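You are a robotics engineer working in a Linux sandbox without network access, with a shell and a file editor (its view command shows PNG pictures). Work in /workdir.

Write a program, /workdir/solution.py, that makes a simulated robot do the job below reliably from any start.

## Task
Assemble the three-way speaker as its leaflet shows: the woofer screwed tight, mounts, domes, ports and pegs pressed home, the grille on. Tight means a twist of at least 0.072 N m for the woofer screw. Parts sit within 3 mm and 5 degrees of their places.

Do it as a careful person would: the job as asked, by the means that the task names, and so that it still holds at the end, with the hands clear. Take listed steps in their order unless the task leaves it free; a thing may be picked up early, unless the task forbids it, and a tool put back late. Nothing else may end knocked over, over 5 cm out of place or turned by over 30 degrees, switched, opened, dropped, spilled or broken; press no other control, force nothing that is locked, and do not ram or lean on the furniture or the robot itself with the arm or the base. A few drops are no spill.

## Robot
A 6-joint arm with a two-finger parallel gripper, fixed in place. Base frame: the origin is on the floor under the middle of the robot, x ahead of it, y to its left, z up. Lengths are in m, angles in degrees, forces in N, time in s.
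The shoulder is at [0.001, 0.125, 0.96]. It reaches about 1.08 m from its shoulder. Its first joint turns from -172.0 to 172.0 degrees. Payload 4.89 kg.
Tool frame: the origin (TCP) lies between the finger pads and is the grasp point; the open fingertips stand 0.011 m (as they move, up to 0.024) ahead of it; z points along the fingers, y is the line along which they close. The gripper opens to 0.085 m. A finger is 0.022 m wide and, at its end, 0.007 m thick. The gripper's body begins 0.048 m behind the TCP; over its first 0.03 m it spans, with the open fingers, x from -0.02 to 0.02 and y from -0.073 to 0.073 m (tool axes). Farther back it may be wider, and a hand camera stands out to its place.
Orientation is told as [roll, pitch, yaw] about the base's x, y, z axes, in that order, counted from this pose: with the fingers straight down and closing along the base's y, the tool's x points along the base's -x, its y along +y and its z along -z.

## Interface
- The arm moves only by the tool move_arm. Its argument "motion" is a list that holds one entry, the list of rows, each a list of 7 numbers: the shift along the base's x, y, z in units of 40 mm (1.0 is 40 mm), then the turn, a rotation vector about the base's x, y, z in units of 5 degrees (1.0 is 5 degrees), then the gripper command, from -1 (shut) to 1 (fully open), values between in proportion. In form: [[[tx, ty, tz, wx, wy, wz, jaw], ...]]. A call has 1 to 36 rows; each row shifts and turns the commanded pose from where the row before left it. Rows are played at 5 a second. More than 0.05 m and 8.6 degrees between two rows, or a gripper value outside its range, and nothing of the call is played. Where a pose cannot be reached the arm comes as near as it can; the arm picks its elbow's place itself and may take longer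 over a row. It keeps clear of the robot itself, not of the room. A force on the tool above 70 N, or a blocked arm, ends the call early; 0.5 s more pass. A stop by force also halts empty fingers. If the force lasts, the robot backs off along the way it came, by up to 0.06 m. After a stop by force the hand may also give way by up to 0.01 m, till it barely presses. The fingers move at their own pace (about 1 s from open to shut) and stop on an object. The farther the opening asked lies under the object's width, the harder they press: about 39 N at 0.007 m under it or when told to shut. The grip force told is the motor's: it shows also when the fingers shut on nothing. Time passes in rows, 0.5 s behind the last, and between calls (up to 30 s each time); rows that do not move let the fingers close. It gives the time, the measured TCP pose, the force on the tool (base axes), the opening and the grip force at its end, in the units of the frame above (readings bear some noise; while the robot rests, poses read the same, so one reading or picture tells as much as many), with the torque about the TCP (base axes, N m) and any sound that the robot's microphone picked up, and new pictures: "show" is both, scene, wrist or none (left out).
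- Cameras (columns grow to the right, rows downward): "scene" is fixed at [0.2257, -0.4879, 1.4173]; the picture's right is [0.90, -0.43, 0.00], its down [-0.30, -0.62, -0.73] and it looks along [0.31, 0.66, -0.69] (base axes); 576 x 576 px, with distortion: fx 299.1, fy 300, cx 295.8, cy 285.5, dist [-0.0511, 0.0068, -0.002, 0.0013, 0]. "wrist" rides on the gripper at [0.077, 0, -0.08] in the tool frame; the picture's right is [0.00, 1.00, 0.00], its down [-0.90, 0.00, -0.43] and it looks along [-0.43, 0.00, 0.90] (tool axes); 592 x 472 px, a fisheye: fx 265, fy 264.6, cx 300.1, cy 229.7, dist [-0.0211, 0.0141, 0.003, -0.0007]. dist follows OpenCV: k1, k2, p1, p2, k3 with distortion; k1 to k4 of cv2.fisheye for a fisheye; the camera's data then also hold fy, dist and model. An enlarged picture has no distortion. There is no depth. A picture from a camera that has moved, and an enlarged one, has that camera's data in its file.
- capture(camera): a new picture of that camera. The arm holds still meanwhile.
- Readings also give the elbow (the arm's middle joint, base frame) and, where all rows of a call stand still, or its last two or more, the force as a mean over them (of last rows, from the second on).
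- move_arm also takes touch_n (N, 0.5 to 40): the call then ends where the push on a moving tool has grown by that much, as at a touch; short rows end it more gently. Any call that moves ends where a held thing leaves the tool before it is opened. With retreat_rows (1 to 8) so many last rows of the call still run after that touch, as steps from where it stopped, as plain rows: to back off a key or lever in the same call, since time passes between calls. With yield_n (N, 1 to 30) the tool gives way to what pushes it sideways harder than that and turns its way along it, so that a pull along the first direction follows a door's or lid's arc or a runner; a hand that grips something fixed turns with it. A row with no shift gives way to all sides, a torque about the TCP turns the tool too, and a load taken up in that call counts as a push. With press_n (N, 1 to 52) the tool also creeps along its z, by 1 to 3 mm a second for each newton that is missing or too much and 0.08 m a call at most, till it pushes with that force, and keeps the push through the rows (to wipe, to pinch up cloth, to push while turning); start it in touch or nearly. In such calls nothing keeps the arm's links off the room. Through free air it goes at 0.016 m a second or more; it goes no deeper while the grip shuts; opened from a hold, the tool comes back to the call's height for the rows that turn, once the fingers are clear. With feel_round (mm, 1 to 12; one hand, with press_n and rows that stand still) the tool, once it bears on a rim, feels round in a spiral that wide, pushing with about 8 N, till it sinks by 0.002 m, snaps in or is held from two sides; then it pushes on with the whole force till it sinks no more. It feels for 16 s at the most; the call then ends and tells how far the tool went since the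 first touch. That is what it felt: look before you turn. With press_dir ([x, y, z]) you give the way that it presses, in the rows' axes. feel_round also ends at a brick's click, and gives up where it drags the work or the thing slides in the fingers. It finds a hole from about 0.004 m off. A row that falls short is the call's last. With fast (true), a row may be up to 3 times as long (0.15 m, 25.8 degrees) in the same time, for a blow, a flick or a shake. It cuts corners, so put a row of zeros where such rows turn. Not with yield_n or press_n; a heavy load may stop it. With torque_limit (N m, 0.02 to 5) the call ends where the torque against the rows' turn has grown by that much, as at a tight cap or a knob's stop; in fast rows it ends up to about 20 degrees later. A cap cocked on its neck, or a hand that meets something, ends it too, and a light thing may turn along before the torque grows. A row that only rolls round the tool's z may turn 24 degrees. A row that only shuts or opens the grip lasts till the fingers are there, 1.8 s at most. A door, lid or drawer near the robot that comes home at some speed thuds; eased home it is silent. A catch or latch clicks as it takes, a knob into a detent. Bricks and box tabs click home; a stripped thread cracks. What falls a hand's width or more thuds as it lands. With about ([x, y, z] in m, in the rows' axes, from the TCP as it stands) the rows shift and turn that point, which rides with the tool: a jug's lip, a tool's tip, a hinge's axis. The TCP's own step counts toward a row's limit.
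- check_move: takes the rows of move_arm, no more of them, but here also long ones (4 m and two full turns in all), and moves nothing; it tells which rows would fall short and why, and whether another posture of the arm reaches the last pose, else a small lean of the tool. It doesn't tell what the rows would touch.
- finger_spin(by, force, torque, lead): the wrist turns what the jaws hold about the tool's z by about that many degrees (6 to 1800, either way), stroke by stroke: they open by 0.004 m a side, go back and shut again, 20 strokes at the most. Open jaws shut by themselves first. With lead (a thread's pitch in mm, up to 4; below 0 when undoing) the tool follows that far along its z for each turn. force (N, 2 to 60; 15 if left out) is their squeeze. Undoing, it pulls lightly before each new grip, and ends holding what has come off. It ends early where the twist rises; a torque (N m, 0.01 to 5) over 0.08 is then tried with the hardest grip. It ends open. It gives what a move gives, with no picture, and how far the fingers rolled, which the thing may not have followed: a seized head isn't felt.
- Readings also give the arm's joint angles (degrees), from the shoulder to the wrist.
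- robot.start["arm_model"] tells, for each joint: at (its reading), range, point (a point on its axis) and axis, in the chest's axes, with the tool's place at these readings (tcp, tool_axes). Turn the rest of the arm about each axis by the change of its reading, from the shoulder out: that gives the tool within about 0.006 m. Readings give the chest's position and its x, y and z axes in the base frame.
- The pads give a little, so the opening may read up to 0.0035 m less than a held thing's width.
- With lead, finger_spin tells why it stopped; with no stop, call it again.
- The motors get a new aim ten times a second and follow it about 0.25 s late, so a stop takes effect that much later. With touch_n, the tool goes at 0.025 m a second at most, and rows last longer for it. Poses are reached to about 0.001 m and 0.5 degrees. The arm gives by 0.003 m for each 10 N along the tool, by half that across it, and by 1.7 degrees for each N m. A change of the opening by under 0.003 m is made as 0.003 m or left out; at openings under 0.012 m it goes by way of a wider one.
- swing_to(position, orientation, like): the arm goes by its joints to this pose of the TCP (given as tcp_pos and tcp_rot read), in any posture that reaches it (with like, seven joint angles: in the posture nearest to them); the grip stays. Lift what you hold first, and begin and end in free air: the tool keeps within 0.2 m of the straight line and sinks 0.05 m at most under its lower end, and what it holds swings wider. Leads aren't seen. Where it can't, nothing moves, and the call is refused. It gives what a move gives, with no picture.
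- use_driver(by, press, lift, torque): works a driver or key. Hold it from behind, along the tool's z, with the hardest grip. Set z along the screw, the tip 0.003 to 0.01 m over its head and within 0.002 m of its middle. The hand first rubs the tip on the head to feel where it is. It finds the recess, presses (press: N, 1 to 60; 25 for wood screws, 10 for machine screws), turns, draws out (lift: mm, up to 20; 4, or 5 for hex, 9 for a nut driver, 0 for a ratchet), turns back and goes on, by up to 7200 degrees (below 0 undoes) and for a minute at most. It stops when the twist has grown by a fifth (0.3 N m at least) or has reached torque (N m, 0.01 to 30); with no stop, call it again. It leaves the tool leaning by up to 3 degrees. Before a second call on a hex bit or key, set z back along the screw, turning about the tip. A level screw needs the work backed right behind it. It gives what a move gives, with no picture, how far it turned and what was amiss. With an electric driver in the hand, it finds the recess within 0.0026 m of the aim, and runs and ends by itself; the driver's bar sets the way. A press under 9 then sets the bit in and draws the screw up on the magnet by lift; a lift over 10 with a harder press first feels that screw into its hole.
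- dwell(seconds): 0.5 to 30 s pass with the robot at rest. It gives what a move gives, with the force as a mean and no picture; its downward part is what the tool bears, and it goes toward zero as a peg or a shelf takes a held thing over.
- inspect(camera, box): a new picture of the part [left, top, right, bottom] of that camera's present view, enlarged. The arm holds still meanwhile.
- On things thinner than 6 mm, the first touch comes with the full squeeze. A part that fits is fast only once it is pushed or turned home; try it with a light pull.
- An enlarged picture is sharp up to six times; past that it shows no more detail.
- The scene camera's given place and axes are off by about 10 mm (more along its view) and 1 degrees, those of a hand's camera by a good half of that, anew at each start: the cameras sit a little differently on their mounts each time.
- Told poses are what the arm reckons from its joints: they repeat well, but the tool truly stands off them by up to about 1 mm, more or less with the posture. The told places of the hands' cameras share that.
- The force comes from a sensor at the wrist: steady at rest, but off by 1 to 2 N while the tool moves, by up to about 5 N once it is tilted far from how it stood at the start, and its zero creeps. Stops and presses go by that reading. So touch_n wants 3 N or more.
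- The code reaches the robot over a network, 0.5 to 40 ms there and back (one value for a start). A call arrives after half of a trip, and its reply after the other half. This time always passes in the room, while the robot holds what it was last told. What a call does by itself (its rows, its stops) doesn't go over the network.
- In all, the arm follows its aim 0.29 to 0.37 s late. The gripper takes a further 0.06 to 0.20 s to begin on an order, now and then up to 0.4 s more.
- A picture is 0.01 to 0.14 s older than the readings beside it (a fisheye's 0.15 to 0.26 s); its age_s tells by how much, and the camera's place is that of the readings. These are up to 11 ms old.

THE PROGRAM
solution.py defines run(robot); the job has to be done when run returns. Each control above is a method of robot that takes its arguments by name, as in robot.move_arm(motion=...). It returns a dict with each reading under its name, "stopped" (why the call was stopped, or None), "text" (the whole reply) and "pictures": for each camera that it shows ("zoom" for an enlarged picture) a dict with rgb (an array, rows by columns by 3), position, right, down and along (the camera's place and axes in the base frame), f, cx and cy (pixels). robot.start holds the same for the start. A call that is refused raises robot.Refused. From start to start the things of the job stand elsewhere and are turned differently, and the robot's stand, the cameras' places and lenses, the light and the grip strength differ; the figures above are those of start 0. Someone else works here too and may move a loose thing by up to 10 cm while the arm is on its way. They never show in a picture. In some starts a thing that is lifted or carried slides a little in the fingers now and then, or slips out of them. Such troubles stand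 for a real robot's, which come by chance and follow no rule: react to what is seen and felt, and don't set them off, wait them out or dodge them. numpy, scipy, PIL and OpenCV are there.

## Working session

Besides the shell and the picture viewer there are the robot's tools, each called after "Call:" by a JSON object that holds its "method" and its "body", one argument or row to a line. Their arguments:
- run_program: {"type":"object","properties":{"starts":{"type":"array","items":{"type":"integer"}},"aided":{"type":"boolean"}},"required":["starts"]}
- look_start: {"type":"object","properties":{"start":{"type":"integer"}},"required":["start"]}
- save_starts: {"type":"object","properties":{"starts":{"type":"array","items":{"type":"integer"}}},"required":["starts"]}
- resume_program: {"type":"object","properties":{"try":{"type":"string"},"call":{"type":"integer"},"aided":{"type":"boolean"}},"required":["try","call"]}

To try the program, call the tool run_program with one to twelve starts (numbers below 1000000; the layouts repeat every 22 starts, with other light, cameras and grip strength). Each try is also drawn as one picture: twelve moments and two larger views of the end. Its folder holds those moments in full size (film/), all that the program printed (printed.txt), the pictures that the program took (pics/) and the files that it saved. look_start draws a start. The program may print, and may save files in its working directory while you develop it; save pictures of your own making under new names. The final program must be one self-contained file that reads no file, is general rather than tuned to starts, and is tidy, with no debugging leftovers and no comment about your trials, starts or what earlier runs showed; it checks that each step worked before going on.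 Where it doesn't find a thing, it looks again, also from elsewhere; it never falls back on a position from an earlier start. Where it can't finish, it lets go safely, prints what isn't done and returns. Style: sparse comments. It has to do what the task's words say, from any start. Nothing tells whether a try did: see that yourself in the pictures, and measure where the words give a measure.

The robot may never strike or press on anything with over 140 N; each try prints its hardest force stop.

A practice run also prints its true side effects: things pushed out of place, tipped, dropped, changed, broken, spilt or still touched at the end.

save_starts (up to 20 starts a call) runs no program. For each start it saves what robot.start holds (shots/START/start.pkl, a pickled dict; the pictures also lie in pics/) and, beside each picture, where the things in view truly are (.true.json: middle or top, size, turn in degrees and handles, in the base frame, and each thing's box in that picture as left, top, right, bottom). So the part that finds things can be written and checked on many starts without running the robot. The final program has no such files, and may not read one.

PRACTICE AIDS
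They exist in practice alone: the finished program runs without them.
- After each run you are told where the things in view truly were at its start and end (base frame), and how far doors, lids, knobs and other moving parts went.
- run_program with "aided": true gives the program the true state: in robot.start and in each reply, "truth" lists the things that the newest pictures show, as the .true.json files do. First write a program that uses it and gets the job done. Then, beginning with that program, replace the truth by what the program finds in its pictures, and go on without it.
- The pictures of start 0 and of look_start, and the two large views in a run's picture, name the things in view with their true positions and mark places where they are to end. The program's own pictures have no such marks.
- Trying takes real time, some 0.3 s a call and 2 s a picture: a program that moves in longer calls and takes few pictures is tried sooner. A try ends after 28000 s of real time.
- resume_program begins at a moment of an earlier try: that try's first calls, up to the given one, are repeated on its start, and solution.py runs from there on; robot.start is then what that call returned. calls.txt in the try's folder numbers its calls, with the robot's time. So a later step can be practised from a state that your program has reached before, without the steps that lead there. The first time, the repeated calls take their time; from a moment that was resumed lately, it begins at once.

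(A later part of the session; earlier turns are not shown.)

```bash
cd /workdir; tail -5 runs/031_start39/printed.txt; ls runs/031_start39 | head -20; tail -3 runs/031_start39/calls.txt; tail -3 runs/031_start39/log.txt | cut -c1-200; free -m; dmesg 2>/dev/null | tail -3
cat > lg <<'E'
#!/bin/bash
# lg RUN from to : compact log
cut -c1-${W:-150} /workdir/runs/$1/log.txt | grep -v "cand\|register\|stroke\|torque_limit\|checkpoint\|left the tool\| move {'touch\|move {'press" | awk -v a=$2 -v b=$3 '$1>=a && $1<=b {$2=""; print}' | sed 's/  */ /g; s/\[ /[/g'
E
chmod +x lg; ./lg 031_start24 130 620
```

```text
calls.txt
film
film.png
log.txt
moves.pkl
pics
printed.txt
solution.py
start.pkl
59 82.9 s move_arm
60 82.9 s capture
61 82.9 s inspect
  82.9   273    cand peg [992. -89. 726.] 0.49 0.06 1 0
  82.9   273    cand peg [1041.  -40.  726.] 0.33 0.04 0.52 0
  82.9   273    cand peg [994. -44. 726.] 0.31 0.08 0.56 0.03
               total        used        free      shared  buff/cache   available
Mem:            3984         362        3252          13         596        3621
Swap:              0           0           0
133.7 #1 examine woofer q 0.82 d [0.38 -0.04 0. ] rot [0. 0. 0.01]
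139.7 grip woofer width 0.02 miss [-0.64 -0.11 0.29] left 0 air 44.84
144.7 #2 regauge woofer q 0.77 d [-0.14 0.32 -0.63] rot [-0.05 -0.09 0.27]
149.1 #4 regauge woofer q 0.75 d [0.22 0.16 -0.36] rot [0.01 -0.01 -0. ]
150.7 insert woofer left 0 of 43.5 off [0.28 0.11 -0.62] [0.4, 0.0, -4.6]
153.6 #7 sight woofer q 0.77 d [-0.17 -0.2 -2.96] rot [0.26 0.01 -0.15] [-0.15 0.09 -0.96]
153.6 woofer holes 0.3173
153.6 ===== screw 1 set in
153.6 plan screw direct False cost 0.88/5.26 grasp 0.25 w 9/20 lean 0>0 r 0.92>0.85 z 722.9
160.2 #8 examine screw q 0.38 d [1.19 0.59 0. ] rot [0. 0. -1.98]
166.5 grip screw width 0.0088 miss [0.17 0.05 0.05] left 0 air 0.1985
181.4 plan screw direct True cost 2.38/4.61 grasp 1.10 w 9/20 lean 45>38 r 0.85>0.68 z 794.0
185.3 #9 examine screw q 0.38 d [1.52 0.04 0. ] rot [0. -0. -1.74]
191.1 grip screw width 0.0088 miss [-0.5 0.25 0.27] left 0 air 1.71
198.4 #10 regauge screw q 0.72 d [0.15 -0.22 -0.01] rot [-1.74 0.13 -0.01]
201.6 insert screw left 0 of 5.5 off [0.3 -0.05 -0.28] [-1.1, -0.8, 0.6]
204.7 #12 regauge screw q 0.67 d [-0.01 -0.06 -0. ] rot [-0.53 0.48 -0. ]
207.9 insert screw left 0 of 5.5 off [0.01 0.4 0.44] [-1.2, -0.2, 0.1]
211.0 #14 regauge screw q 0.7 d [-0.01 0. -0.07] rot [-0.19 0.21 -0. ]
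213.9 insert screw left 5.067 of 5.5 off [0.61 -0.78 5.07] [-0.3, -0.8, 1.1]
217.0 #16 regauge screw q 0.71 d [0.04 -0.02 0.05] rot [-0.1 0.21 -0. ]
220.2 insert screw left 0 of 5.5 off [0.22 0.76 0.14] [-1.1, -0.4, 0.5]
223.3 #18 regauge screw q 0.62 d [0.04 -0. 0. ] rot [-0.07 0.1 -0. ]
226.2 insert screw left 5.213 of 5.5 off [0.55 -1.24 5.21] [-0.8, -0.5, 1.9]
229.3 #20 regauge screw q 0.67 d [0.02 -0. 0. ] rot [-0.08 0.18 -0. ]
232.5 insert screw left 0 of 5.5 off [-0.07 1.01 0.22] [-1.2, 0.1, 0.9]
245.8 plan screw direct True cost 1.80/3.32 grasp 1.10 w 9/20 lean 52>30 r 0.66>0.68 z 792.0
249.2 #22 examine screw q 0.35 d [0.18 -0.79 0. ] rot [-0. 0. -2.73]
255.1 grip screw width 0.0088 miss [0.1 -0.02 -0.41] left 0 air 1.731
262.7 #23 regauge screw q 0.77 d [0.08 -0.06 -0.13] rot [-1.13 0.25 -0.01]
266.2 insert screw left 0 of 7.5 off [-0.04 0.13 0.31] [-0.8, -0.3, 0.8]
268.6 #26 sight screw q 0.83 d [-0.02 0.21 0.21] rot [-2.38 0.37 -0. ] [-0.21 -0.09 4.71]
268.6 ===== screw 2 set in
268.6 plan screw direct False cost 0.64/4.82 grasp 0.55 w 9/20 lean 0>0 r 0.80>0.86 z 722.9
275.0 #27 examine screw q 0.36 d [0.36 0.24 -0. ] rot [-0. 0. 4.5]
281.2 grip screw width 0.0088 miss [0.08 0.23 0.04] left 0 air 0.1979
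294.0 plan screw direct True cost 0.97/4.40 grasp 0.85 w 9/20 lean 15>68 r 0.86>0.61 z 793.9
296.1 #28 examine screw q 0.42 d [-1.14 -0.52 -0. ] rot [0. -0. -0.87]
302.5 grip screw width 0.0088 miss [0.16 -0.14 0.14] left 0 air 0.2914
310.2 #29 regauge screw q 0.75 d [0.89 -0.19 -0.26] rot [2.24 -0.66 -0.03]
312.8 insert screw left 6.767 of 5.5 off [0.31 0.18 6.77] [2.8, 1.2, 0.9]
315.8 #31 regauge screw q 0.78 d [0.14 0.13 0. ] rot [1.03 -0.09 -0.01]
318.4 insert screw left 6.985 of 5.5 off [-0.39 0.39 6.98] [2.6, 1.2, 1.4]
321.4 #33 regauge screw q 0.74 d [-0.09 0.23 0.04] rot [1.17 0.29 -0.01]
324.0 insert screw left 6.761 of 5.5 off [-0.06 0.52 6.76] [2.4, 1.3, 2.3]
327.0 #35 regauge screw q 0.77 d [-0.32 0.23 0.03] rot [1.38 0.95 0.02]
330.3 insert screw left 0 of 5.5 off [0.46 -0.76 0.14] [1.9, 1.3, 1.0]
333.4 #37 regauge screw q 0.77 d [-0.08 0.03 -0. ] rot [0.32 0.09 0. ]
335.9 insert screw left 7.306 of 5.5 off [0.11 1.58 7.31] [2.3, 1.1, 1.3]
338.9 #39 regauge screw q 0.76 d [0.01 -0.01 -0. ] rot [0.01 0.14 -0. ]
342.2 insert screw left 0 of 5.5 off [-0.19 -1.19 -0.35] [1.8, 0.5, 0.6]
355.7 plan screw direct True cost 2.13/3.67 grasp 1.10 w 9/20 lean 52>30 r 0.66>0.61 z 791.9
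363.4 #41 examine screw q 0.36 d [2.08 -1.33 0. ] rot [0. -0. -1.52]
369.4 grip screw width 0.0088 miss [0.43 -0.13 -0.27] left 0 air 1.731
377.5 #42 regauge screw q 0.69 d [-0.24 -0.26 -0.21] rot [-0.56 0.3 0. ]
381.1 insert screw left 0 of 7.5 off [0.07 0.14 0.65] [-0.1, 0.2, 2.0]
383.7 #45 sight screw q 0.86 d [-0.37 0.03 0.29] rot [-1.12 -1.54 -0. ] [-0.19 -0.04 4.79]
383.7 ===== screw 3 set in
383.7 plan screw direct False cost 0.62/4.51 grasp 0.55 w 9/20 lean 0>0 r 0.63>0.86 z 722.9
388.8 #46 examine screw q 0.38 d [1.33 1.91 0. ] rot [-0. -0. -0.52]
394.9 grip screw width 0.0088 miss [-0.75 0.05 0.19] left 1.689 air 0.1978
406.2 plan screw direct True cost 0.97/4.14 grasp 0.85 w 9/20 lean 15>68 r 0.86>0.65 z 793.1
408.2 #47 examine screw q 0.43 d [-0.34 0.07 -0. ] rot [0. -0. -3.09]
414.4 grip screw width 0.0088 miss [0.18 0.49 0. ] left 0 air 0.2914
421.9 #48 regauge screw q 0.75 d [0.27 0.64 0.18] rot [2.44 -0.58 -0.03]
425.1 insert screw left 0 of 5.5 off [0.33 -0.32 0.07] [2.8, 0.7, 0.7]
428.2 #50 regauge screw q 0.75 d [-0. 0.03 -0.02] rot [0.39 -0.04 -0. ]
430.6 insert screw left 6.896 of 5.5 off [0.15 -0.04 6.9 ] [2.7, 0.9, 0.6]
433.7 #52 regauge screw q 0.76 d [0.04 -0.01 -0.03] rot [0.25 0.37 0. ]
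436.2 insert screw left 7.415 of 5.5 off [0.1 0.65 7.42] [2.4, 1.3, 1.3]
439.3 #54 regauge screw q 0.79 d [0.05 -0.4 -0.36] rot [2.88 0.28 0.02]
442.5 insert screw left 0 of 5.5 off [-0.09 -1.28 -0.18] [2.4, 1.2, 0.4]
445.5 #56 regauge screw q 0.76 d [-0.01 0.08 0.01] rot [0.4 0.16 0. ]
448.1 insert screw left 7.396 of 5.5 off [0.11 1.81 7.4 ] [2.4, 1.4, 1.5]
451.1 #58 regauge screw q 0.78 d [-0. 0.03 0. ] rot [0.21 0.18 0. ]
454.4 insert screw left 0 of 5.5 off [0.26 -1.54 -0.4 ] [2.4, 0.7, 1.1]
467.9 plan screw direct True cost 2.13/3.87 grasp 1.10 w 9/20 lean 52>30 r 0.66>0.65 z 791.7
475.4 #60 examine screw q 0.38 d [1.3 0.63 0. ] rot [-0. 0. 3.45]
481.5 grip screw width 0.0088 miss [-0.26 0.26 -0.43] left 0 air 1.731
491.9 #61 regauge screw q 0.84 d [-0.43 0.59 0.29] rot [1.71 0.2 0.01]
494.7 insert screw left 7.597 of 7.5 off [-0.13 0.53 7.6 ] [2.1, 0.8, 1.3]
497.8 #63 regauge screw q 0.84 d [0.05 0.1 -0.04] rot [1.09 -0.05 0.02]
500.7 insert screw left 7.516 of 7.5 off [-0.19 -0.11 7.52] [1.8, 0.1, 0.8]
503.7 #65 regauge screw q 0.81 d [0. 0.01 0.08] rot [-0.16 0.24 -0.01]
506.6 insert screw left 7.621 of 7.5 off [0.8 0.89 7.62] [2.0, 0.2, 1.0]
509.7 #67 regauge screw q 0.85 d [0.05 -0.03 -0.07] rot [0.27 -0.11 0. ]
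513.1 insert screw left 0 of 7.5 off [-0.64 -1.12 -0.19] [1.2, 0.3, 1.0]
515.8 #70 sight screw q 0.75 d [0.25 -0.48 -0.21] rot [1.96 0.04 0. ] [0.07 -0.27 4.29]
515.8 ===== screw 4 set in
515.8 plan screw direct False cost 1.00/5.04 grasp 0.88 w 21/32 lean 0>0 r 0.75>0.86 z 722.9
525.0 #71 examine screw q 0.46 d [1.08 -2.22 0. ] rot [-0. -0. 3.71]
531.1 grip screw width 0.0203 miss [0.46 -0.13 0.7 ] left 0 air 0.8951
540.8 plan screw direct True cost 1.08/4.51 grasp 0.85 w 9/20 lean 15>68 r 0.86>0.71 z 793.6
547.1 #72 examine screw q 0.42 d [-0.43 0.83 -0. ] rot [-0. -0. -0.27]
553.1 grip screw width 0.0088 miss [-0.53 0.13 0.44] left 1.39 air 0.2914
560.6 #73 regauge screw q 0.74 d [0.04 0.54 0.21] rot [0.98 0.31 0. ]
563.9 insert screw left 0 of 5.5 off [0.19 -0.27 0.36] [3.0, 0.5, 1.7]
566.9 #75 regauge screw q 0.68 d [0.01 0.02 -0.03] rot [0.46 0.53 0.01]
570.1 insert screw left 0 of 5.5 off [-0.04 -0.53 0.27] [1.7, 0.8, 1.9]
573.2 #77 regauge screw q 0.7 d [0.06 0.02 0. ] rot [-0.14 0.24 -0. ]
575.7 insert screw left 7.261 of 5.5 off [-0.28 0.83 7.26] [2.4, 1.2, 2.1]
578.8 #79 regauge screw q 0.68 d [-0.01 0.02 -0. ] rot [0.04 0.25 0. ]
582.0 insert screw left 0 of 5.5 off [-0.09 -0.43 0.2 ] [2.3, 1.0, 1.8]
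585.1 #81 regauge screw q 0.76 d [-0.01 0.01 -0. ] rot [0.04 0.02 0. ]
587.6 insert screw left 7.516 of 5.5 off [0.26 1.27 7.52] [2.2, 1.4, 1.3]
590.6 #83 regauge screw q 0.73 d [0.03 -0.01 -0.01] rot [-0.04 0.07 -0. ]
593.9 insert screw left 0 of 5.5 off [0.33 -1.69 0.34] [2.3, 0.8, 0.7]
607.1 plan screw direct True cost 2.13/3.72 grasp 1.10 w 9/20 lean 52>30 r 0.66>0.71 z 792.3
614.5 #85 examine screw q 0.39 d [2.99 -0.13 0. ] rot [0. -0. -1.04]
```

```bash
cd /workdir; ./lg 031_start24 1250 1740 | grep -v "regauge\|grip \|examine"; cat runs/031_start39/printed.txt
```

```text
1257.2 insert port left 0 of 33 off [0.44 -0.27 -0.64] [0.0, 0.1, 0.4]
1259.7 #140 sight port q 0.74 d [0.29 0.03 -1.2 ] rot [-0.28 0.85 0. ] [-0.14 0.01 0.81]
1269.2 push True 0.0208 [-8.4, -0.9, 35.8]
1271.5 ===== port 2 home
1271.5 plan port direct True cost 1.12/2.69 grasp 0.46 w 35/46 lean 39>45 r 0.52>0.80 z 762.5
1296.4 insert port left 0 of 33 off [0.22 0.3 -0.37] [-1.0, 0.1, 0.3]
1298.8 #146 sight port q 0.89 d [-0.01 0.04 -1.21] rot [-0.08 0.06 0. ] [-0.03 0.03 0.79]
1308.4 push True 0.0208 [-6.6, -2.5, 35.5]
1310.5 ===== peg 1 home
1310.5 plan peg direct True cost 1.97/2.48 grasp 1.10 w 14/25 lean 53>38 r 0.53>0.80 z 788.8
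1334.0 insert peg left 0 of 7 off [0.49 0.17 3.03] [0.1, -0.8, 5.4]
1337.1 #152 sight peg q 0.26 d [-0.19 -0.37 7.07] rot [1.53 -0.38 -0. ] [0.21 0.23 9.08]
1342.3 #154 sight peg q 0.59 d [0.67 0.96 5.28] rot [-3.57 -1.94 -0. ] [0.62 -1.53 7.34]
1352.7 push False 0.0115 [6.4, 0.0, 28.4]
1355.4 #157 sight peg q 0.13 d [0.56 0.3 0.95] rot [-0.4 3.02 -0.02] [0.17 -0.89 8.3 ]
1360.2 #159 sight peg q 0.15 d [0.49 1.79 -3.85] rot [2.47 -0.35 0.01] [3.14 0.01 3.46]
1360.2 plan peg direct True cost 2.02/2.51 grasp 1.10 w 14/25 lean 53>38 r 0.35>0.80 z 789.0
1383.6 insert peg left 6.14 of 7 off [0.11 0.11 6.14] [0.9, 0.6, 0.8]
1389.6 insert peg left 6.399 of 7 off [-0.11 -0.14 6.4 ] [0.7, 0.8, 1.0]
1396.1 insert peg left 3.126 of 7 off [0.85 -0.22 3.13] [0.4, -0.1, 0.7]
1398.7 #168 sight peg q 0.76 d [0.21 0.01 4.81] rot [-0.27 -0.39 0. ] [0.18 -0.35 6.82]
1409.3 push True 0.0128 [-6.0, -4.1, 36.7]
1411.5 ===== peg 2 home
1415.6 plan peg direct False cost 1.91/3.17 grasp 0.80 w 8/19 lean 12>0 r 0.59>0.65 z 727.5
1424.8 plan peg direct False cost 2.82/3.54 grasp 1.50 w 51/62 lean 30>0 r 0.59>0.76 z 727.5
1455.6 plan peg direct True cost 1.53/2.07 grasp 0.50 w 14/25 lean 53>38 r 0.76>0.57 z 788.3
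1478.8 insert peg left 2.678 of 7 off [-0.08 -0.22 2.68] [0.2, -1.1, -3.1]
1481.3 #177 sight peg q 0.91 d [0.04 -0.47 4. ] rot [1.58 -0.53 -0. ] [0.36 -0.03 6.01]
1491.7 push True 0.008 [-4.2, 2.0, 36.0]
1494.3 ===== peg 3 home
1494.3 plan peg direct False cost 2.17/3.32 grasp 0.91 w 51/62 lean 0>0 r 0.41>0.55 z 727.5
1520.7 plan peg direct True cost 1.57/2.09 grasp 0.50 w 14/25 lean 53>38 r 0.55>0.64 z 788.0
1527.6 plan peg direct True cost 1.41/1.93 grasp 0.50 w 14/25 lean 53>38 r 0.55>0.64 z 788.0
1546.6 insert peg left 0 of 7 off [0.06 -0.3 2.91] [0.2, -0.2, 5.2]
1549.7 #185 sight peg q 0.89 d [0.31 -0.4 3.96] rot [0.52 1.19 0. ] [-0.28 0.04 5.97]
1559.6 push True 0.0091 [-6.8, -0.3, 36.5]
1562.2 ===== peg 4 home
1569.9 plan peg direct False cost 1.92/3.08 grasp 0.91 w 51/62 lean 0>0 r 0.80>0.76 z 727.5
1602.9 plan peg direct True cost 1.51/2.03 grasp 0.50 w 14/25 lean 53>38 r 0.76>0.85 z 788.3
1609.3 plan peg direct True cost 1.40/1.92 grasp 0.50 w 14/25 lean 53>38 r 0.78>0.85 z 788.3
1611.4 plan peg direct True cost 1.39/1.91 grasp 0.50 w 14/25 lean 53>38 r 0.78>0.85 z 788.3
1630.3 insert peg left 0 of 7 off [-0.13 0.53 3.2 ] [0.1, -0.7, 5.6]
1633.8 #195 sight peg q 0.87 d [0.36 -0.28 3.71] rot [0.77 1.05 0. ] [-0.04 0.12 5.71]
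1645.6 push True 0.0091 [-7.4, -1.2, 34.7]
1648.2 ===== grille home
1648.2 plan grille direct True cost 0.55/0.68 grasp 0.25 w 38/49 lean 0>0 r 0.63>0.71 z 825.4
1672.0 insert grille left 5.893 of 11 off [-0.1 -0.05 4.89] [1.3, 0.1, 0.0]
1674.6 #201 sight grille q 0.71 d [-0.33 -0.47 1.02] rot [-0.39 0.2 0.08] [-0.61 -0.1 3.02]
1682.0 push False 0.0221 [-0.4, -0.8, 14.0]
1684.7 #204 sight grille q 0.81 d [0.11 0.12 1.07] rot [-0.29 0.19 -0.05] [-0.47 -0.1 4.1 ]
1690.9 push False 0.0221 [0.1, -1.0, 14.0]
1693.5 #207 sight grille q 0.83 d [-0.03 0.34 0.21] rot [-0.25 0.24 -0.05] [-0.28 0.15 4.31]
1699.8 push False 0.0224 [-2.8, 0.0, 14.4]
1702.4 #210 sight grille q 0.85 d [0.2 0.11 0.09] rot [-0.27 0.17 -0.06] [-0.09 0.08 4.4 ]
1708.6 push False 0.0221 [-0.9, -0.8, 14.4]
1711.2 #213 sight grille q 0.84 d [-0.12 0.21 0.17] rot [-0.21 0.2 -0.04] [-0.05 0.31 4.57]
1717.4 push False 0.0224 [-3.3, -0.4, 16.1]
1720.1 #216 sight grille q 0.88 d [0.25 0.11 0.15] rot [-0.16 0.06 -0.02] [0.19 0.21 4.72]
1726.3 push False 0.0224 [-2.2, -0.5, 15.9]
1728.9 #219 sight grille q 0.86 d [-0.01 -0.02 0.15] rot [-0.12 0.09 0. ] [0.15 0.2 4.87]
```

```bash
cd /workdir; ./lg 031_start48 830 1100; cut -c1-165 runs/031_start48/log.txt | grep  "tighten\|floor\|stroke" | awk '{ if ($3=="stroke") printf "%s/%s@%s ", $4,$6,$7; else print "\n"$0}'
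```

```text
908.7 #49 sight screw q 0.79 d [-0.07 -0.09 0.28] rot [-0.27 -0.04 -0. ] [-0.03 0.14 0.28]
908.7 ===== midrange mount home
908.7 plan midrange mount direct True cost 0.42/0.92 grasp 0.25 w 60/71 lean 0>0 r 0.64>0.86 z 764.5
915.1 #50 examine midrange mount q 0.58 d [-0.07 0.18 0. ] rot [0. 0. 0.]
921.4 grip midrange mount width 0.06 miss [0.37 -0.47 0.81] left 0 air 36.93
926.3 #51 regauge midrange mount q 0.82 d [-0.1 -0.01 -1.43] rot [-0.11 -0.15 0. ]
929.7 insert midrange mount left 28.24 of 31 off [-0.42 0.01 28.24] [-0.4, 1.0, 0.3]
932.7 #53 regauge midrange mount q 0.8 d [-0.03 0.15 -0.15] rot [0.16 -0.05 0. ]
936.2 insert midrange mount left 27.36 of 31 off [-0.76 1.58 27.36] [-1.5, 2.7, 2.0]
938.8 #56 sight midrange mount q 0.12 d [-0.07 0.47 0.6 ] rot [-1.47 -0.35 0. ] [-0.06 0.01 2.61]
941.5 #58 sight midrange mount q 0.32 d [-0.36 -0.46 -4.14] rot [1.04 -0.73 -0. ] [0.03 0.14 -2.14]
951.5 #59 examine midrange mount q 0.18 d [-14.77 -5.99 -4.72] rot [-16.74 11.51 -176.01]
960.2 #60 examine midrange mount q 0.28 d [-16.49 -11.39 2.09] rot [-3.19 4.65 159.1 ]
968.8 #61 examine midrange mount q 0.21 d [-3.22 2.6 -0.16] rot [-2.35 1.61 -7.91]

 306.2   477 tighten: sweep 337.5 lean 0

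 311.1   480 floor [ 0.34 -0.1   0.49] [-0.2, -0.7, 0.8]
337/338@0.07 190/338@0.07 337/338@0.07 337/338@0.07 338/338@0.07 338/338@0.07 315/338@0.07 18/36@0.08 36/36@0.115 2/36@0.08 
 403.6   576 tighten: sweep 330 lean 0

 408.4   580 floor [-0.45 -0.09  0.48] [0.0, -0.3, 1.3]
330/330@0.07 330/330@0.07 330/330@0.07 122/330@0.07 36/36@0.08 330/330@0.07 330/330@0.07 330/330@0.07 52/330@0.07 0/36@0.08 36/36@0.115 1/36@0.08 
 522.4   679 tighten: sweep 120 lean 19

 527.3   683 floor [-0.37  0.01  0.57] [0.7, -0.7, 1.7]
120/120@0.07 120/120@0.07 120/120@0.07 120/120@0.07 120/120@0.07 120/120@0.07 120/120@0.07 120/120@0.07 120/120@0.07 120/120@0.07 120/120@0.07 120/120@0.07 120/120@0.07 120/120@0.07 120/120@0.07 36/36@0.08 120/120@0.07 120/120@0.07 36/36@0.08 120/120@0.07 2/36@0.08 36/36@0.115 36/36@0.08 
 687.2   820 tighten: sweep 112.5 lean 19

 692.1   824 floor [ 0.18 -0.05  0.33] [-0.2, 0.0, 1.2]
113/112@0.07 21/36@0.08 36/36@0.115 36/36@0.08 113/112@0.07 1/36@0.08 36/36@0.115 2/36@0.08 
 743.8   880 tighten: sweep 150 lean 6

 748.6   883 floor [ 0.04 -0.05  0.64] [-0.4, 0.2, 1.8]
150/150@0.07 150/150@0.07 150/150@0.07 114/150@0.07 150/150@0.07 150/150@0.07 145/150@0.07 150/150@0.07 150/150@0.07 150/150@0.07 150/150@0.07 150/150@0.07 138/150@0.07 36/36@0.08 150/150@0.07 102/150@0.07 36/36@0.08 17/150@0.07 36/36@0.08 40/150@0.07 14/36@0.08 36/36@0.115 17/36@0.08 
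```

```bash
cd /workdir && ls && wc -l src/*.py && cat build.py && cat lg
```

```text
E1.pkl
__pycache__
build.py
collect.py
data
dbg.py
dev.py
held.pkl
lg
lib.py
mont.py
o1
o2
old
pics
resume.py
runs
shots
show.py
show_truth.py
solution.py
src
start0
sub.py
t1.py
t10.py
t11.py
t12.py
t13.py
t14.py
t15.py
t16.py
t17.py
t18.py
t19.py
t2.py
t20.py
t21.py
t22.py
t23.py
t24.py
t25.py
t26.py
t27.py
t28.py
t29.py
t3.py
t30.py
t31.py
t32.py
t33.py
t34.py
t35.py
t36.py
t37.py
t38.py
t39.py
t4.py
t40.py
t41.py
t42.py
t43.py
t44.py
t45.py
t46.py
t47.py
t5.py
t6.py
t7.py
t8.py
t9.py
v
x1.py
   131 src/a_base.py
   176 src/b_shapes.py
   233 src/c_vision.py
   101 src/d_kit.py
   113 src/e_arm.py
   307 src/f_bench.py
   319 src/g_plan.py
   149 src/h_drive.py
   508 src/i_job.py
  2037 total
import glob,sys,re
text=''.join(open(f).read() for f in sorted(glob.glob('/workdir/src/[a-w]_*.py')))
if 'final' in sys.argv:
    text=''.join(l for l in text.splitlines(True) if not l.lstrip().startswith('DEBUG'))
    assert 'DEBUG' not in text
else:
    text=text.replace("\nUP = ","\nimport sys; sys.path.insert(0,'/workdir'); from dbg import DEBUG\nUP = ",1)
    for a in sys.argv[1:]: text+=open(a).read()
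open('/workdir/solution.py','w').write(text); compile(text,'solution.py','exec')
#!/bin/bash
# lg RUN from to : compact log
cut -c1-${W:-150} /workdir/runs/$1/log.txt | grep -v "cand\|register\|stroke\|torque_limit\|checkpoint\|left the tool\| move {'touch\|move {'press" | awk -v a=$2 -v b=$3 '$1>=a && $1<=b {$2=""; print}' | sed 's/  */ /g; s/\[ /[/g'
```

```bash
cd /workdir && cat src/a_base.py src/b_shapes.py src/d_kit.py
```

```text
"""Assembles the three-way speaker: woofer, screws, mounts, domes, ports, pegs and grille, in that order."""
import math
from contextlib import suppress
from dataclasses import dataclass, field
from functools import cache, cached_property
from itertools import product
from operator import itemgetter

import cv2
import numpy as np
from scipy import ndimage
from scipy.cluster.vq import kmeans2
from scipy.optimize import least_squares
from scipy.spatial.transform import Rotation

UP = np.array([0.0, 0.0, 1.0])
FINGERS_DOWN = np.diag([-1.0, 1.0, -1.0])
MAX_OPENING = 0.085
DEGREE = math.pi / 180
second = itemgetter(1)
inverse = np.linalg.inv


class Trouble(Exception):
    """A step that did not work out and may be tried again."""


# ---------------------------------------------------------------- geometry

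def vec(*values):
    return np.array(values, float)


def dot(a, b):
    return np.einsum("...i,...i->...", a, b)


def norm(v):
    return np.sqrt(dot(v, v))


def unit(v):
    return v / np.maximum(norm(v), 1e-12)[..., None]


def level(v):
    return v * vec(1, 1, 0)


def ramp(value, zero, one):
    return np.clip((value - zero) / (one - zero), 0, 1)


def turn(rotvec):
    return Rotation.from_rotvec(rotvec).as_matrix()


def rotvec_of(matrix):
    return Rotation.from_matrix(matrix).as_rotvec()


def heading(angle):
    return np.stack([np.cos(angle), np.sin(angle), np.zeros_like(angle)], -1)


def azimuth(v):
    return np.arctan2(v[..., 1], v[..., 0])


def wrap(angle, period=2 * math.pi):
    return (angle + period / 2) % period - period / 2


def angle_between(a, b):
    return np.arccos(np.clip(dot(unit(a), unit(b)), -1, 1))


def align(a, b):
    """The smallest rotation that takes direction a to direction b."""
    return turn(unit(np.cross(a, b)) * angle_between(a, b)[..., None])


def pose(rotation=np.eye(3), position=np.zeros(3)):
    T = np.zeros(np.broadcast_shapes(np.shape(rotation)[:-2], np.shape(position)[:-1]) + (4, 4))
    T[..., :3, :3], T[..., :3, 3], T[..., 3, 3] = rotation, position, 1
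    return T


def spun(angle, position=np.zeros(3)):
    return pose(turn(np.multiply.outer(angle, UP)), position)


def apply(T, points):
    """Points moved by one pose, or by each of many poses."""
    points = np.asarray(points, float)
    offset = T[..., None, :3, 3] if T.ndim > 2 and points.ndim > 1 else T[..., :3, 3]
    return points @ np.swapaxes(T[..., :3, :3], -1, -2) + offset


def shifted(T, offset):
    return pose(T[..., :3, :3], T[..., :3, 3] + offset)


def swivelled(T, rotation, pivot):
    return pose(rotation, pivot) @ shifted(T, -pivot)


def axes(z, x):
    """The rotation with this z axis and an x axis as near to the given one as can be."""
    z = unit(z)
    x = unit(x - z * dot(x, z)[..., None])
    return np.stack(np.broadcast_arrays(x, np.cross(z, x), z), -1)


def between(A, B, shares):
    rotation = turn(np.multiply.outer(shares, rotvec_of(B[:3, :3] @ A[:3, :3].T))) @ A[:3, :3]
    return pose(rotation, A[:3, 3] + np.multiply.outer(shares, B[:3, 3] - A[:3, 3]))


def gap(A, B):
    cosine = ((A[..., :3, :3] * B[..., :3, :3]).sum((-1, -2)) - 1) / 2
    return norm(B[..., :3, 3] - A[..., :3, 3]), np.arccos(np.clip(cosine, -1, 1))


def lookup(image, uv, border=0.0):
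    """Bilinear samples of an image at pixel positions of any shape."""
    flat = np.clip(uv.reshape(-1, 2), -9, 9999).astype(np.float32)
    count = len(flat)
    flat = np.concatenate([flat, np.zeros((256 - count % 256, 2), np.float32)]).reshape(-1, 256, 2)
    values = cv2.remap(image, flat, None, cv2.INTER_LINEAR, borderValue=(border,) * 4)
    return values.reshape(-1, *image.shape[2:])[:count].reshape(uv.shape[:-1] + image.shape[2:])


# ---------------------------------------------------------------- shapes (drawn in mm, used in m)

CORNERS = [(1, 1), (-1, 1), (-1, -1), (1, -1)]


def circle(x, y, z, radius, count=None, span=(0, 2 * math.pi)):
    count = count or int(np.clip(radius * 2.2, 14, 56))
    angles = span[0] + (np.arange(count) + 0.5) / count * (span[1] - span[0])
    return (vec(x, y, z) + radius * heading(angles)) / 1000, heading(angles + math.pi / 2)


def stroke(a, b, count):
    shares = (np.arange(count)[:, None] + 0.5) / count
    return (a + shares * (b - a)) / 1000, np.tile(unit(b - a), (count, 1))


def rectangle(x, y, z, half_x, half_y, pitch=10, rounding=0):
    centres = [vec(x + sx * (half_x - rounding), y + sy * (half_y - rounding), z) for sx, sy in CORNERS]
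    curves = []
    for k, (a, b) in enumerate(zip(centres, centres[1:] + centres[:1])):
        start, end = k * math.pi / 2, (k + 1) * math.pi / 2
        out = rounding * heading(end)
        curves.append(stroke(a + out, b + out, max(2, int(math.dist(a, b) / pitch))))
        if rounding:
            curves.append(circle(*a, rounding, 6, (start, end)))
    return curves


def joined(curves):
    return tuple(np.vstack(part) for part in zip(*curves))


class Section:
    """The signed distance from a polygon with holes."""
    RIM = 4

    def __init__(self, outline, holes=(), cell=0.05):
        self.low, self.high, self.cell = outline.min(0) - self.RIM, outline.max(0) + self.RIM, cell
        solid = np.zeros(((self.high - self.low) / cell).astype(int)[::-1] + 2, np.uint8)
        for polygon, value in [(outline, 1)] + [(hole, 0) for hole in holes]:
            cv2.fillPoly(solid, [np.round((polygon - self.low) / cell).astype(np.int32)], value)
        outer, inner = (cv2.distanceTransform(mask, cv2.DIST_L2, 5) for mask in (1 - solid, solid))
        self.field = (outer - np.maximum(inner - 1, 0)) * np.float32(cell / 1000)

    def distance(self, spots):
        held = np.clip(spots * 1000, self.low, self.high)
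        beyond = norm(spots - held / 1000)
        near = lookup(self.field, (held - self.low) / self.cell)
        return np.where(beyond > 1e-9, np.hypot(near, beyond) * 0.3 + (near + beyond) * 0.7, near)


class Shape:
    middle, radius, symmetry = np.zeros(3), 0.0, 0

    def distance(self, points):
        raise NotImplementedError

    def unhidden(self, points, eye):
        rays = unit(eye - points)
        nearest = dot(self.middle - points, rays)
        first = np.maximum(nearest - self.radius, 0)
        steps = first[:, None] + np.maximum(nearest + self.radius - first, 0)[:, None] * np.linspace(0, 1, 40) ** 1.5
        return self.distance(points[:, None] + steps[..., None] * rays[:, None]).min(1) > -0.00015

    @cached_property
    def skin(self):
        """Points spread over the surface."""
        pitch = min(self.radius / 7, 0.007)
        span = np.arange(-self.radius, self.radius, pitch)
        points = self.middle + np.stack(np.meshgrid(span, span, span), -1).reshape(-1, 3)
        points = points[np.abs(self.distance(points) - 0.1 * pitch) < 0.6 * pitch]
        for _ in range(3):
            slope = np.stack([self.distance(points + e) - self.distance(points - e) for e in np.eye(3) * 3e-4], -1)
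            points = points - unit(slope) * self.distance(points)[:, None]
        return points[np.abs(self.distance(points)) < 3e-4]


class Lathe(Shape):
    """A turned part, z up as it is fitted. The profile runs (radius, height) up the outside, down the inside."""

    def __init__(self, *profile):
        self.profile = np.array(profile, float)
        self.width, self.height = self.profile.max(0) * (0.002, 0.001)
        self.middle, self.radius = UP * self.height / 2, math.hypot(self.width, self.height) / 2
        self.section = Section(np.where(self.profile[:, :1] > 0, self.profile, self.profile - (9, 0)))

    def distance(self, points):
        return self.section.distance(np.stack([norm(points[..., :2]), points[..., 2]], -1))

    def outline(self, eye):
        curves, pitch = [], self.radius * 1000 / 22
        out, bearing = norm(eye[:2]) * 1000 + 1e-6, azimuth(eye)
        for before, here, after in zip(np.roll(self.profile, 1, 0), self.profile, np.roll(self.profile, -1, 0)):
            if here[0] == 0:
                continue
            entry, leave = unit(here - before), unit(after - here)
            if entry[0] * leave[1] - entry[1] * leave[0] > 0.6:
                curves.append(circle(0, 0, here[1], here[0], int(np.clip(5 * here[0] / pitch, 14, 72))))
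            if leave[1] > 0.1:
                cosine = (here[0] + leave[0] / leave[1] * (eye[2] * 1000 - here[1])) / out
                for side in (1, -1) if abs(cosine) < 1 else ():
                    way = heading(bearing + side * math.acos(cosine))
                    count = int(math.dist(here, after) / pitch) + 1
                    curves.append(stroke(way * here[0] + UP * here[1], way * after[0] + UP * after[1], count))
        points, tangents = joined(curves)
        keep = self.unhidden(points, eye)
        return points[keep], tangents[keep]

    def lying(self):
        """The pose in which it lies on its side, its top toward +x."""
        solid = np.vstack([self.profile, self.profile * (-1, 1)]) / 1000
        rises = np.arange(-30, 30, 0.2) * DEGREE
        drops = ((self.middle[2] - solid[:, 1]) * np.sin(rises)[:, None] + solid[:, 0] * np.cos(rises)[:, None]).max(1)
        rotation = turn(vec(0, math.pi / 2 - rises[drops.argmin()], 0))
        return pose(rotation, UP * drops.min() - rotation @ self.middle)


class Board(Shape):
    """A plate with round holes and slots, its origin in the middle of its underside."""

    def __init__(self, size, holes=(), slots=(), rounding=0, symmetry=2):
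        length, width, height = size
        self.width, self.height, self.symmetry = width / 1000, height / 1000, symmetry
        self.middle, self.radius, self.half = UP * self.height / 2, norm(vec(*size)) / 2000, vec(length, width) / 2000

        def drawn(pitch, count):
            return ([joined(rectangle(0, 0, height, length / 2, width / 2, pitch, rounding))]
                    + [circle(x, y, height, radius, count) for x, y, radius in holes]
                    + [joined(rectangle(x, y, height, *half, pitch)) for x, y, *half in slots])

        self.curves = joined(drawn(length / 28, None))
        polygons = [points[:, :2] * 1000 for points, _ in drawn(0.4, 90)]
        self.section = Section(cv2.convexHull(polygons[0].astype(np.float32))[:, 0], polygons[1:], 0.2)

    def distance(self, points):
        across, along = self.section.distance(points[..., :2]), np.abs(points[..., 2] - self.middle[2]) - self.middle[2]
        return np.hypot(np.maximum(across, 0), np.maximum(along, 0)) + np.minimum(np.maximum(across, along), 0)

    def outline(self, eye):
        points, tangents = self.curves
        if self.height > 0.03:
            return points, tangents
        seen = self.unhidden(level(points), eye)
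        return np.vstack([points, level(points)[seen]]), np.vstack([tangents, tangents[seen]])


class Woofer(Shape):
    middle, radius, width, height, symmetry = UP * 0.035, 0.065, 0.093, 0.066, 4
    SEAT, FACE = 0.0435, 0.0475
    HOLES = np.array([(0.037 * sx, 0.037 * sy, 0.0475) for sx, sy in CORNERS])

    def __init__(self):
        self.body = Lathe((0, 0), (30, 0), (30, 20), (37, 43.5), (30, 43.5), (10, 38), (10, 57), (8.7, 61.5), (5, 65),
                          (0, 66))
        self.frame = Board((94, 94, 4), [(37 * sx, 37 * sy, 2.75) for sx, sy in CORNERS] + [(0, 0, 30.2)], rounding=11)

    def distance(self, points):
        return np.minimum(self.frame.distance(points - UP * self.SEAT), self.body.distance(points))

    def outline(self, eye):
        points, tangents = self.frame.outline(eye - UP * self.SEAT)
        keep = self.unhidden(points + UP * self.SEAT, eye) & ((points[:, 2] > 0) | (norm(points) > 0.04))
        return points[keep] + UP * self.SEAT, tangents[keep]


class Group(Shape):
    """Shapes that move as one, each with its pose in the frame of the first."""

    def __init__(self, members):
        self.members, self.middle, self.radius = members, members[0][0].middle, members[0][0].radius

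    def outline(self, eye):
        outlines = [(shape.outline(apply(inverse(T), eye)), T) for shape, T in self.members]
        return joined((apply(T, points), tangents @ T[:3, :3].T) for (points, tangents), T in outlines)


# ---------------------------------------------------------------- the kit

@dataclass(eq=False)
class Kind:
    name: str
    shape: Shape
    colour: str
    count: int = 1
    seats: list = ()            # where it ends up, in mm in the cabinet's frame
    travel: float = 0.0         # from the mouth of its hole to its seat
    release: tuple = ()         # how far above its seat it may be let go, best first
    grips: tuple = ()           # (height along its axis, width there)
    straddle: tuple = ()        # (height, opening) at which the fingertips bear on it
    spare_grips: tuple = ()     # these serve only to move it

    @cached_property
    def rests(self):
        """The poses in which it can rest on a level surface; the first is how it is laid out."""
        if not isinstance(self.shape, Lathe):
            return [pose()]
        lying, inverted = self.shape.lying(), pose(FINGERS_DOWN, UP * self.shape.height)
        return [lying, pose(), inverted] if self.shape.height > self.shape.width else [pose(), lying, inverted]


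def cup(body, flange, bore, height):
    return Lathe((0, 0), (body - 1, 0), (body, 1), (body, height - 6), (flange, height - 6), (flange, height),
                 (bore, height), (bore, 3), (0, 3))


def dome(body, flange, recess, height):
    return Lathe((0, 0), (body - 1, 0), (body, 1), (body, height - 8), (flange, height - 8), (flange, height - 1),
                 (flange - 1, height), (recess, height), (recess - 1.5, height - 1.5), (0, height - 1.5))


def block(length, pitch, radius):
    return Board((length, 37, 20), [(pitch * (k - 1.5), 0, radius) for k in range(4)])


PEG_HOLES = [(126 * sx, 66 * sy) for sx, sy in CORNERS]
SCREW_HOLES = [(-62 + 37 * sx, 37 * sy) for sx, sy in CORNERS]
PORT_HOLES = [(68, 49), (68, -49)]
CABINET_HOLES = ([(x, y, 4.1) for x, y in PEG_HOLES] + [(x, y, 2.5) for x, y in SCREW_HOLES]
                 + [(x, y, 13.1) for x, y in PORT_HOLES] + [(-62, 0, 38.2), (24, 0, 26.1), (100, 0, 18.1)])

CABINET = Kind("cabinet", Board((280, 160, 76), CABINET_HOLES, symmetry=1), "wood")
BLOCKS = [Kind("peg block", block(172, 42, 4.4), "wood"), Kind("screw block", block(141, 34, 2.8), "wood")]
WOOFER = Kind("woofer", Woofer(), "grey", 1, [(-62, 0, 32.5)], 0.0435, (0.0,), [(0.056, 0.02)])
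SCREW = Kind("screw", Lathe((0, 0), (1.8, 0), (2.4, 0.6), (2.4, 16), (4.5, 16), (4.5, 18.9), (3.3, 20.1), (0, 20.1)),
             "steel", 4, [(x, y, 64) for x, y in SCREW_HOLES], 0.016, (0.0085, 0.0105), [(0.0172, 0.009)], (),
             [(0.004, 0.0048)])
MOUNTS = [Kind("midrange mount", cup(26, 30, 23, 40), "black", 1, [(24, 0, 42)], 0.034, (0.003, 0.012),
               [(0.038, 0.06)], (0.040, 0.042)),
          Kind("tweeter mount", cup(18, 22, 15, 30), "black", 1, [(100, 0, 52)], 0.024, (0.003, 0.012),
               [(0.028, 0.044)], (0.030, 0.028))]
DOMES = [Kind("midrange dome", dome(22.5, 28, 17, 34), "grey", 1, [(24, 0, 56)], 0.026, (0.003, 0.012),
              [(0.031, 0.056)], (0.034, 0.037)),
         Kind("tweeter dome", dome(14.5, 20, 12, 24), "grey", 1, [(100, 0, 66)], 0.016, (0.003, 0.008),
              [(0.021, 0.04)], (0.024, 0.025))]
PORT = Kind("port", Lathe((10, 0), (12, 0), (13, 1), (13, 45), (17.5, 45), (17.5, 53), (10, 53)), "grey", 2,
            [(x, y, 31) for x, y in PORT_HOLES], 0.045, (0.003, 0.012, 0.022), [(0.049, 0.035)], (0.053, 0.02),
            [(0.012, 0.026), (0.028, 0.026)])
PEG = Kind("peg", Lathe((0, 0), (3.1, 0), (3.9, 0.8), (3.9, 10), (6.9, 10), (6.9, 40), (2.9, 40), (2.9, 48), (1.2, 51),
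                        (0, 51)),
           "brass", 4, [(x, y, 66) for x, y in PEG_HOLES], 0.010, (0.003,), [(0.026, 0.0138), (0.034, 0.0138)],
           (0.040, 0.0085), [(0.017, 0.0138), (0.004, 0.0078), (0.045, 0.0058)])
GRILLE = Kind("grille", Board((280, 160, 10), [(x, y, 3.3) for x, y in PEG_HOLES],
                              [(0, 29.3 * k, 112, 10.3) for k in range(-2, 3)]),
              "walnut", 1, [(0, 0, 106)], 0.011, (0.0,), [(0.006, 0.038)], (0.010, 0.022))
PARTS = [WOOFER, SCREW, *MOUNTS, *DOMES, PORT, PEG, GRILLE]


@dataclass(eq=False)
class Thing:
    kind: Kind
    T: np.ndarray
    seat: np.ndarray = None     # its seat in the cabinet's frame, once it is in its hole
    views: list = field(default_factory=list)

    @property
    def centre(self):
        return apply(self.T, self.kind.shape.middle)

    @property
    def skin(self):
        return apply(self.T, self.kind.shape.skin)

    @property
    def lying(self):
        return abs(self.T[2, 2]) < 0.7

    def distance(self, points):
        return self.kind.shape.distance(apply(inverse(self.T), points))

    def unhidden(self, points, eye):
        ray = unit(eye - points)
        keep = norm(np.cross(self.centre - points, ray)) > self.kind.shape.radius
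        if not keep.all():
            keep[~keep] = self.kind.shape.unhidden(apply(inverse(self.T), points[~keep]), apply(inverse(self.T), eye))
        return keep
```

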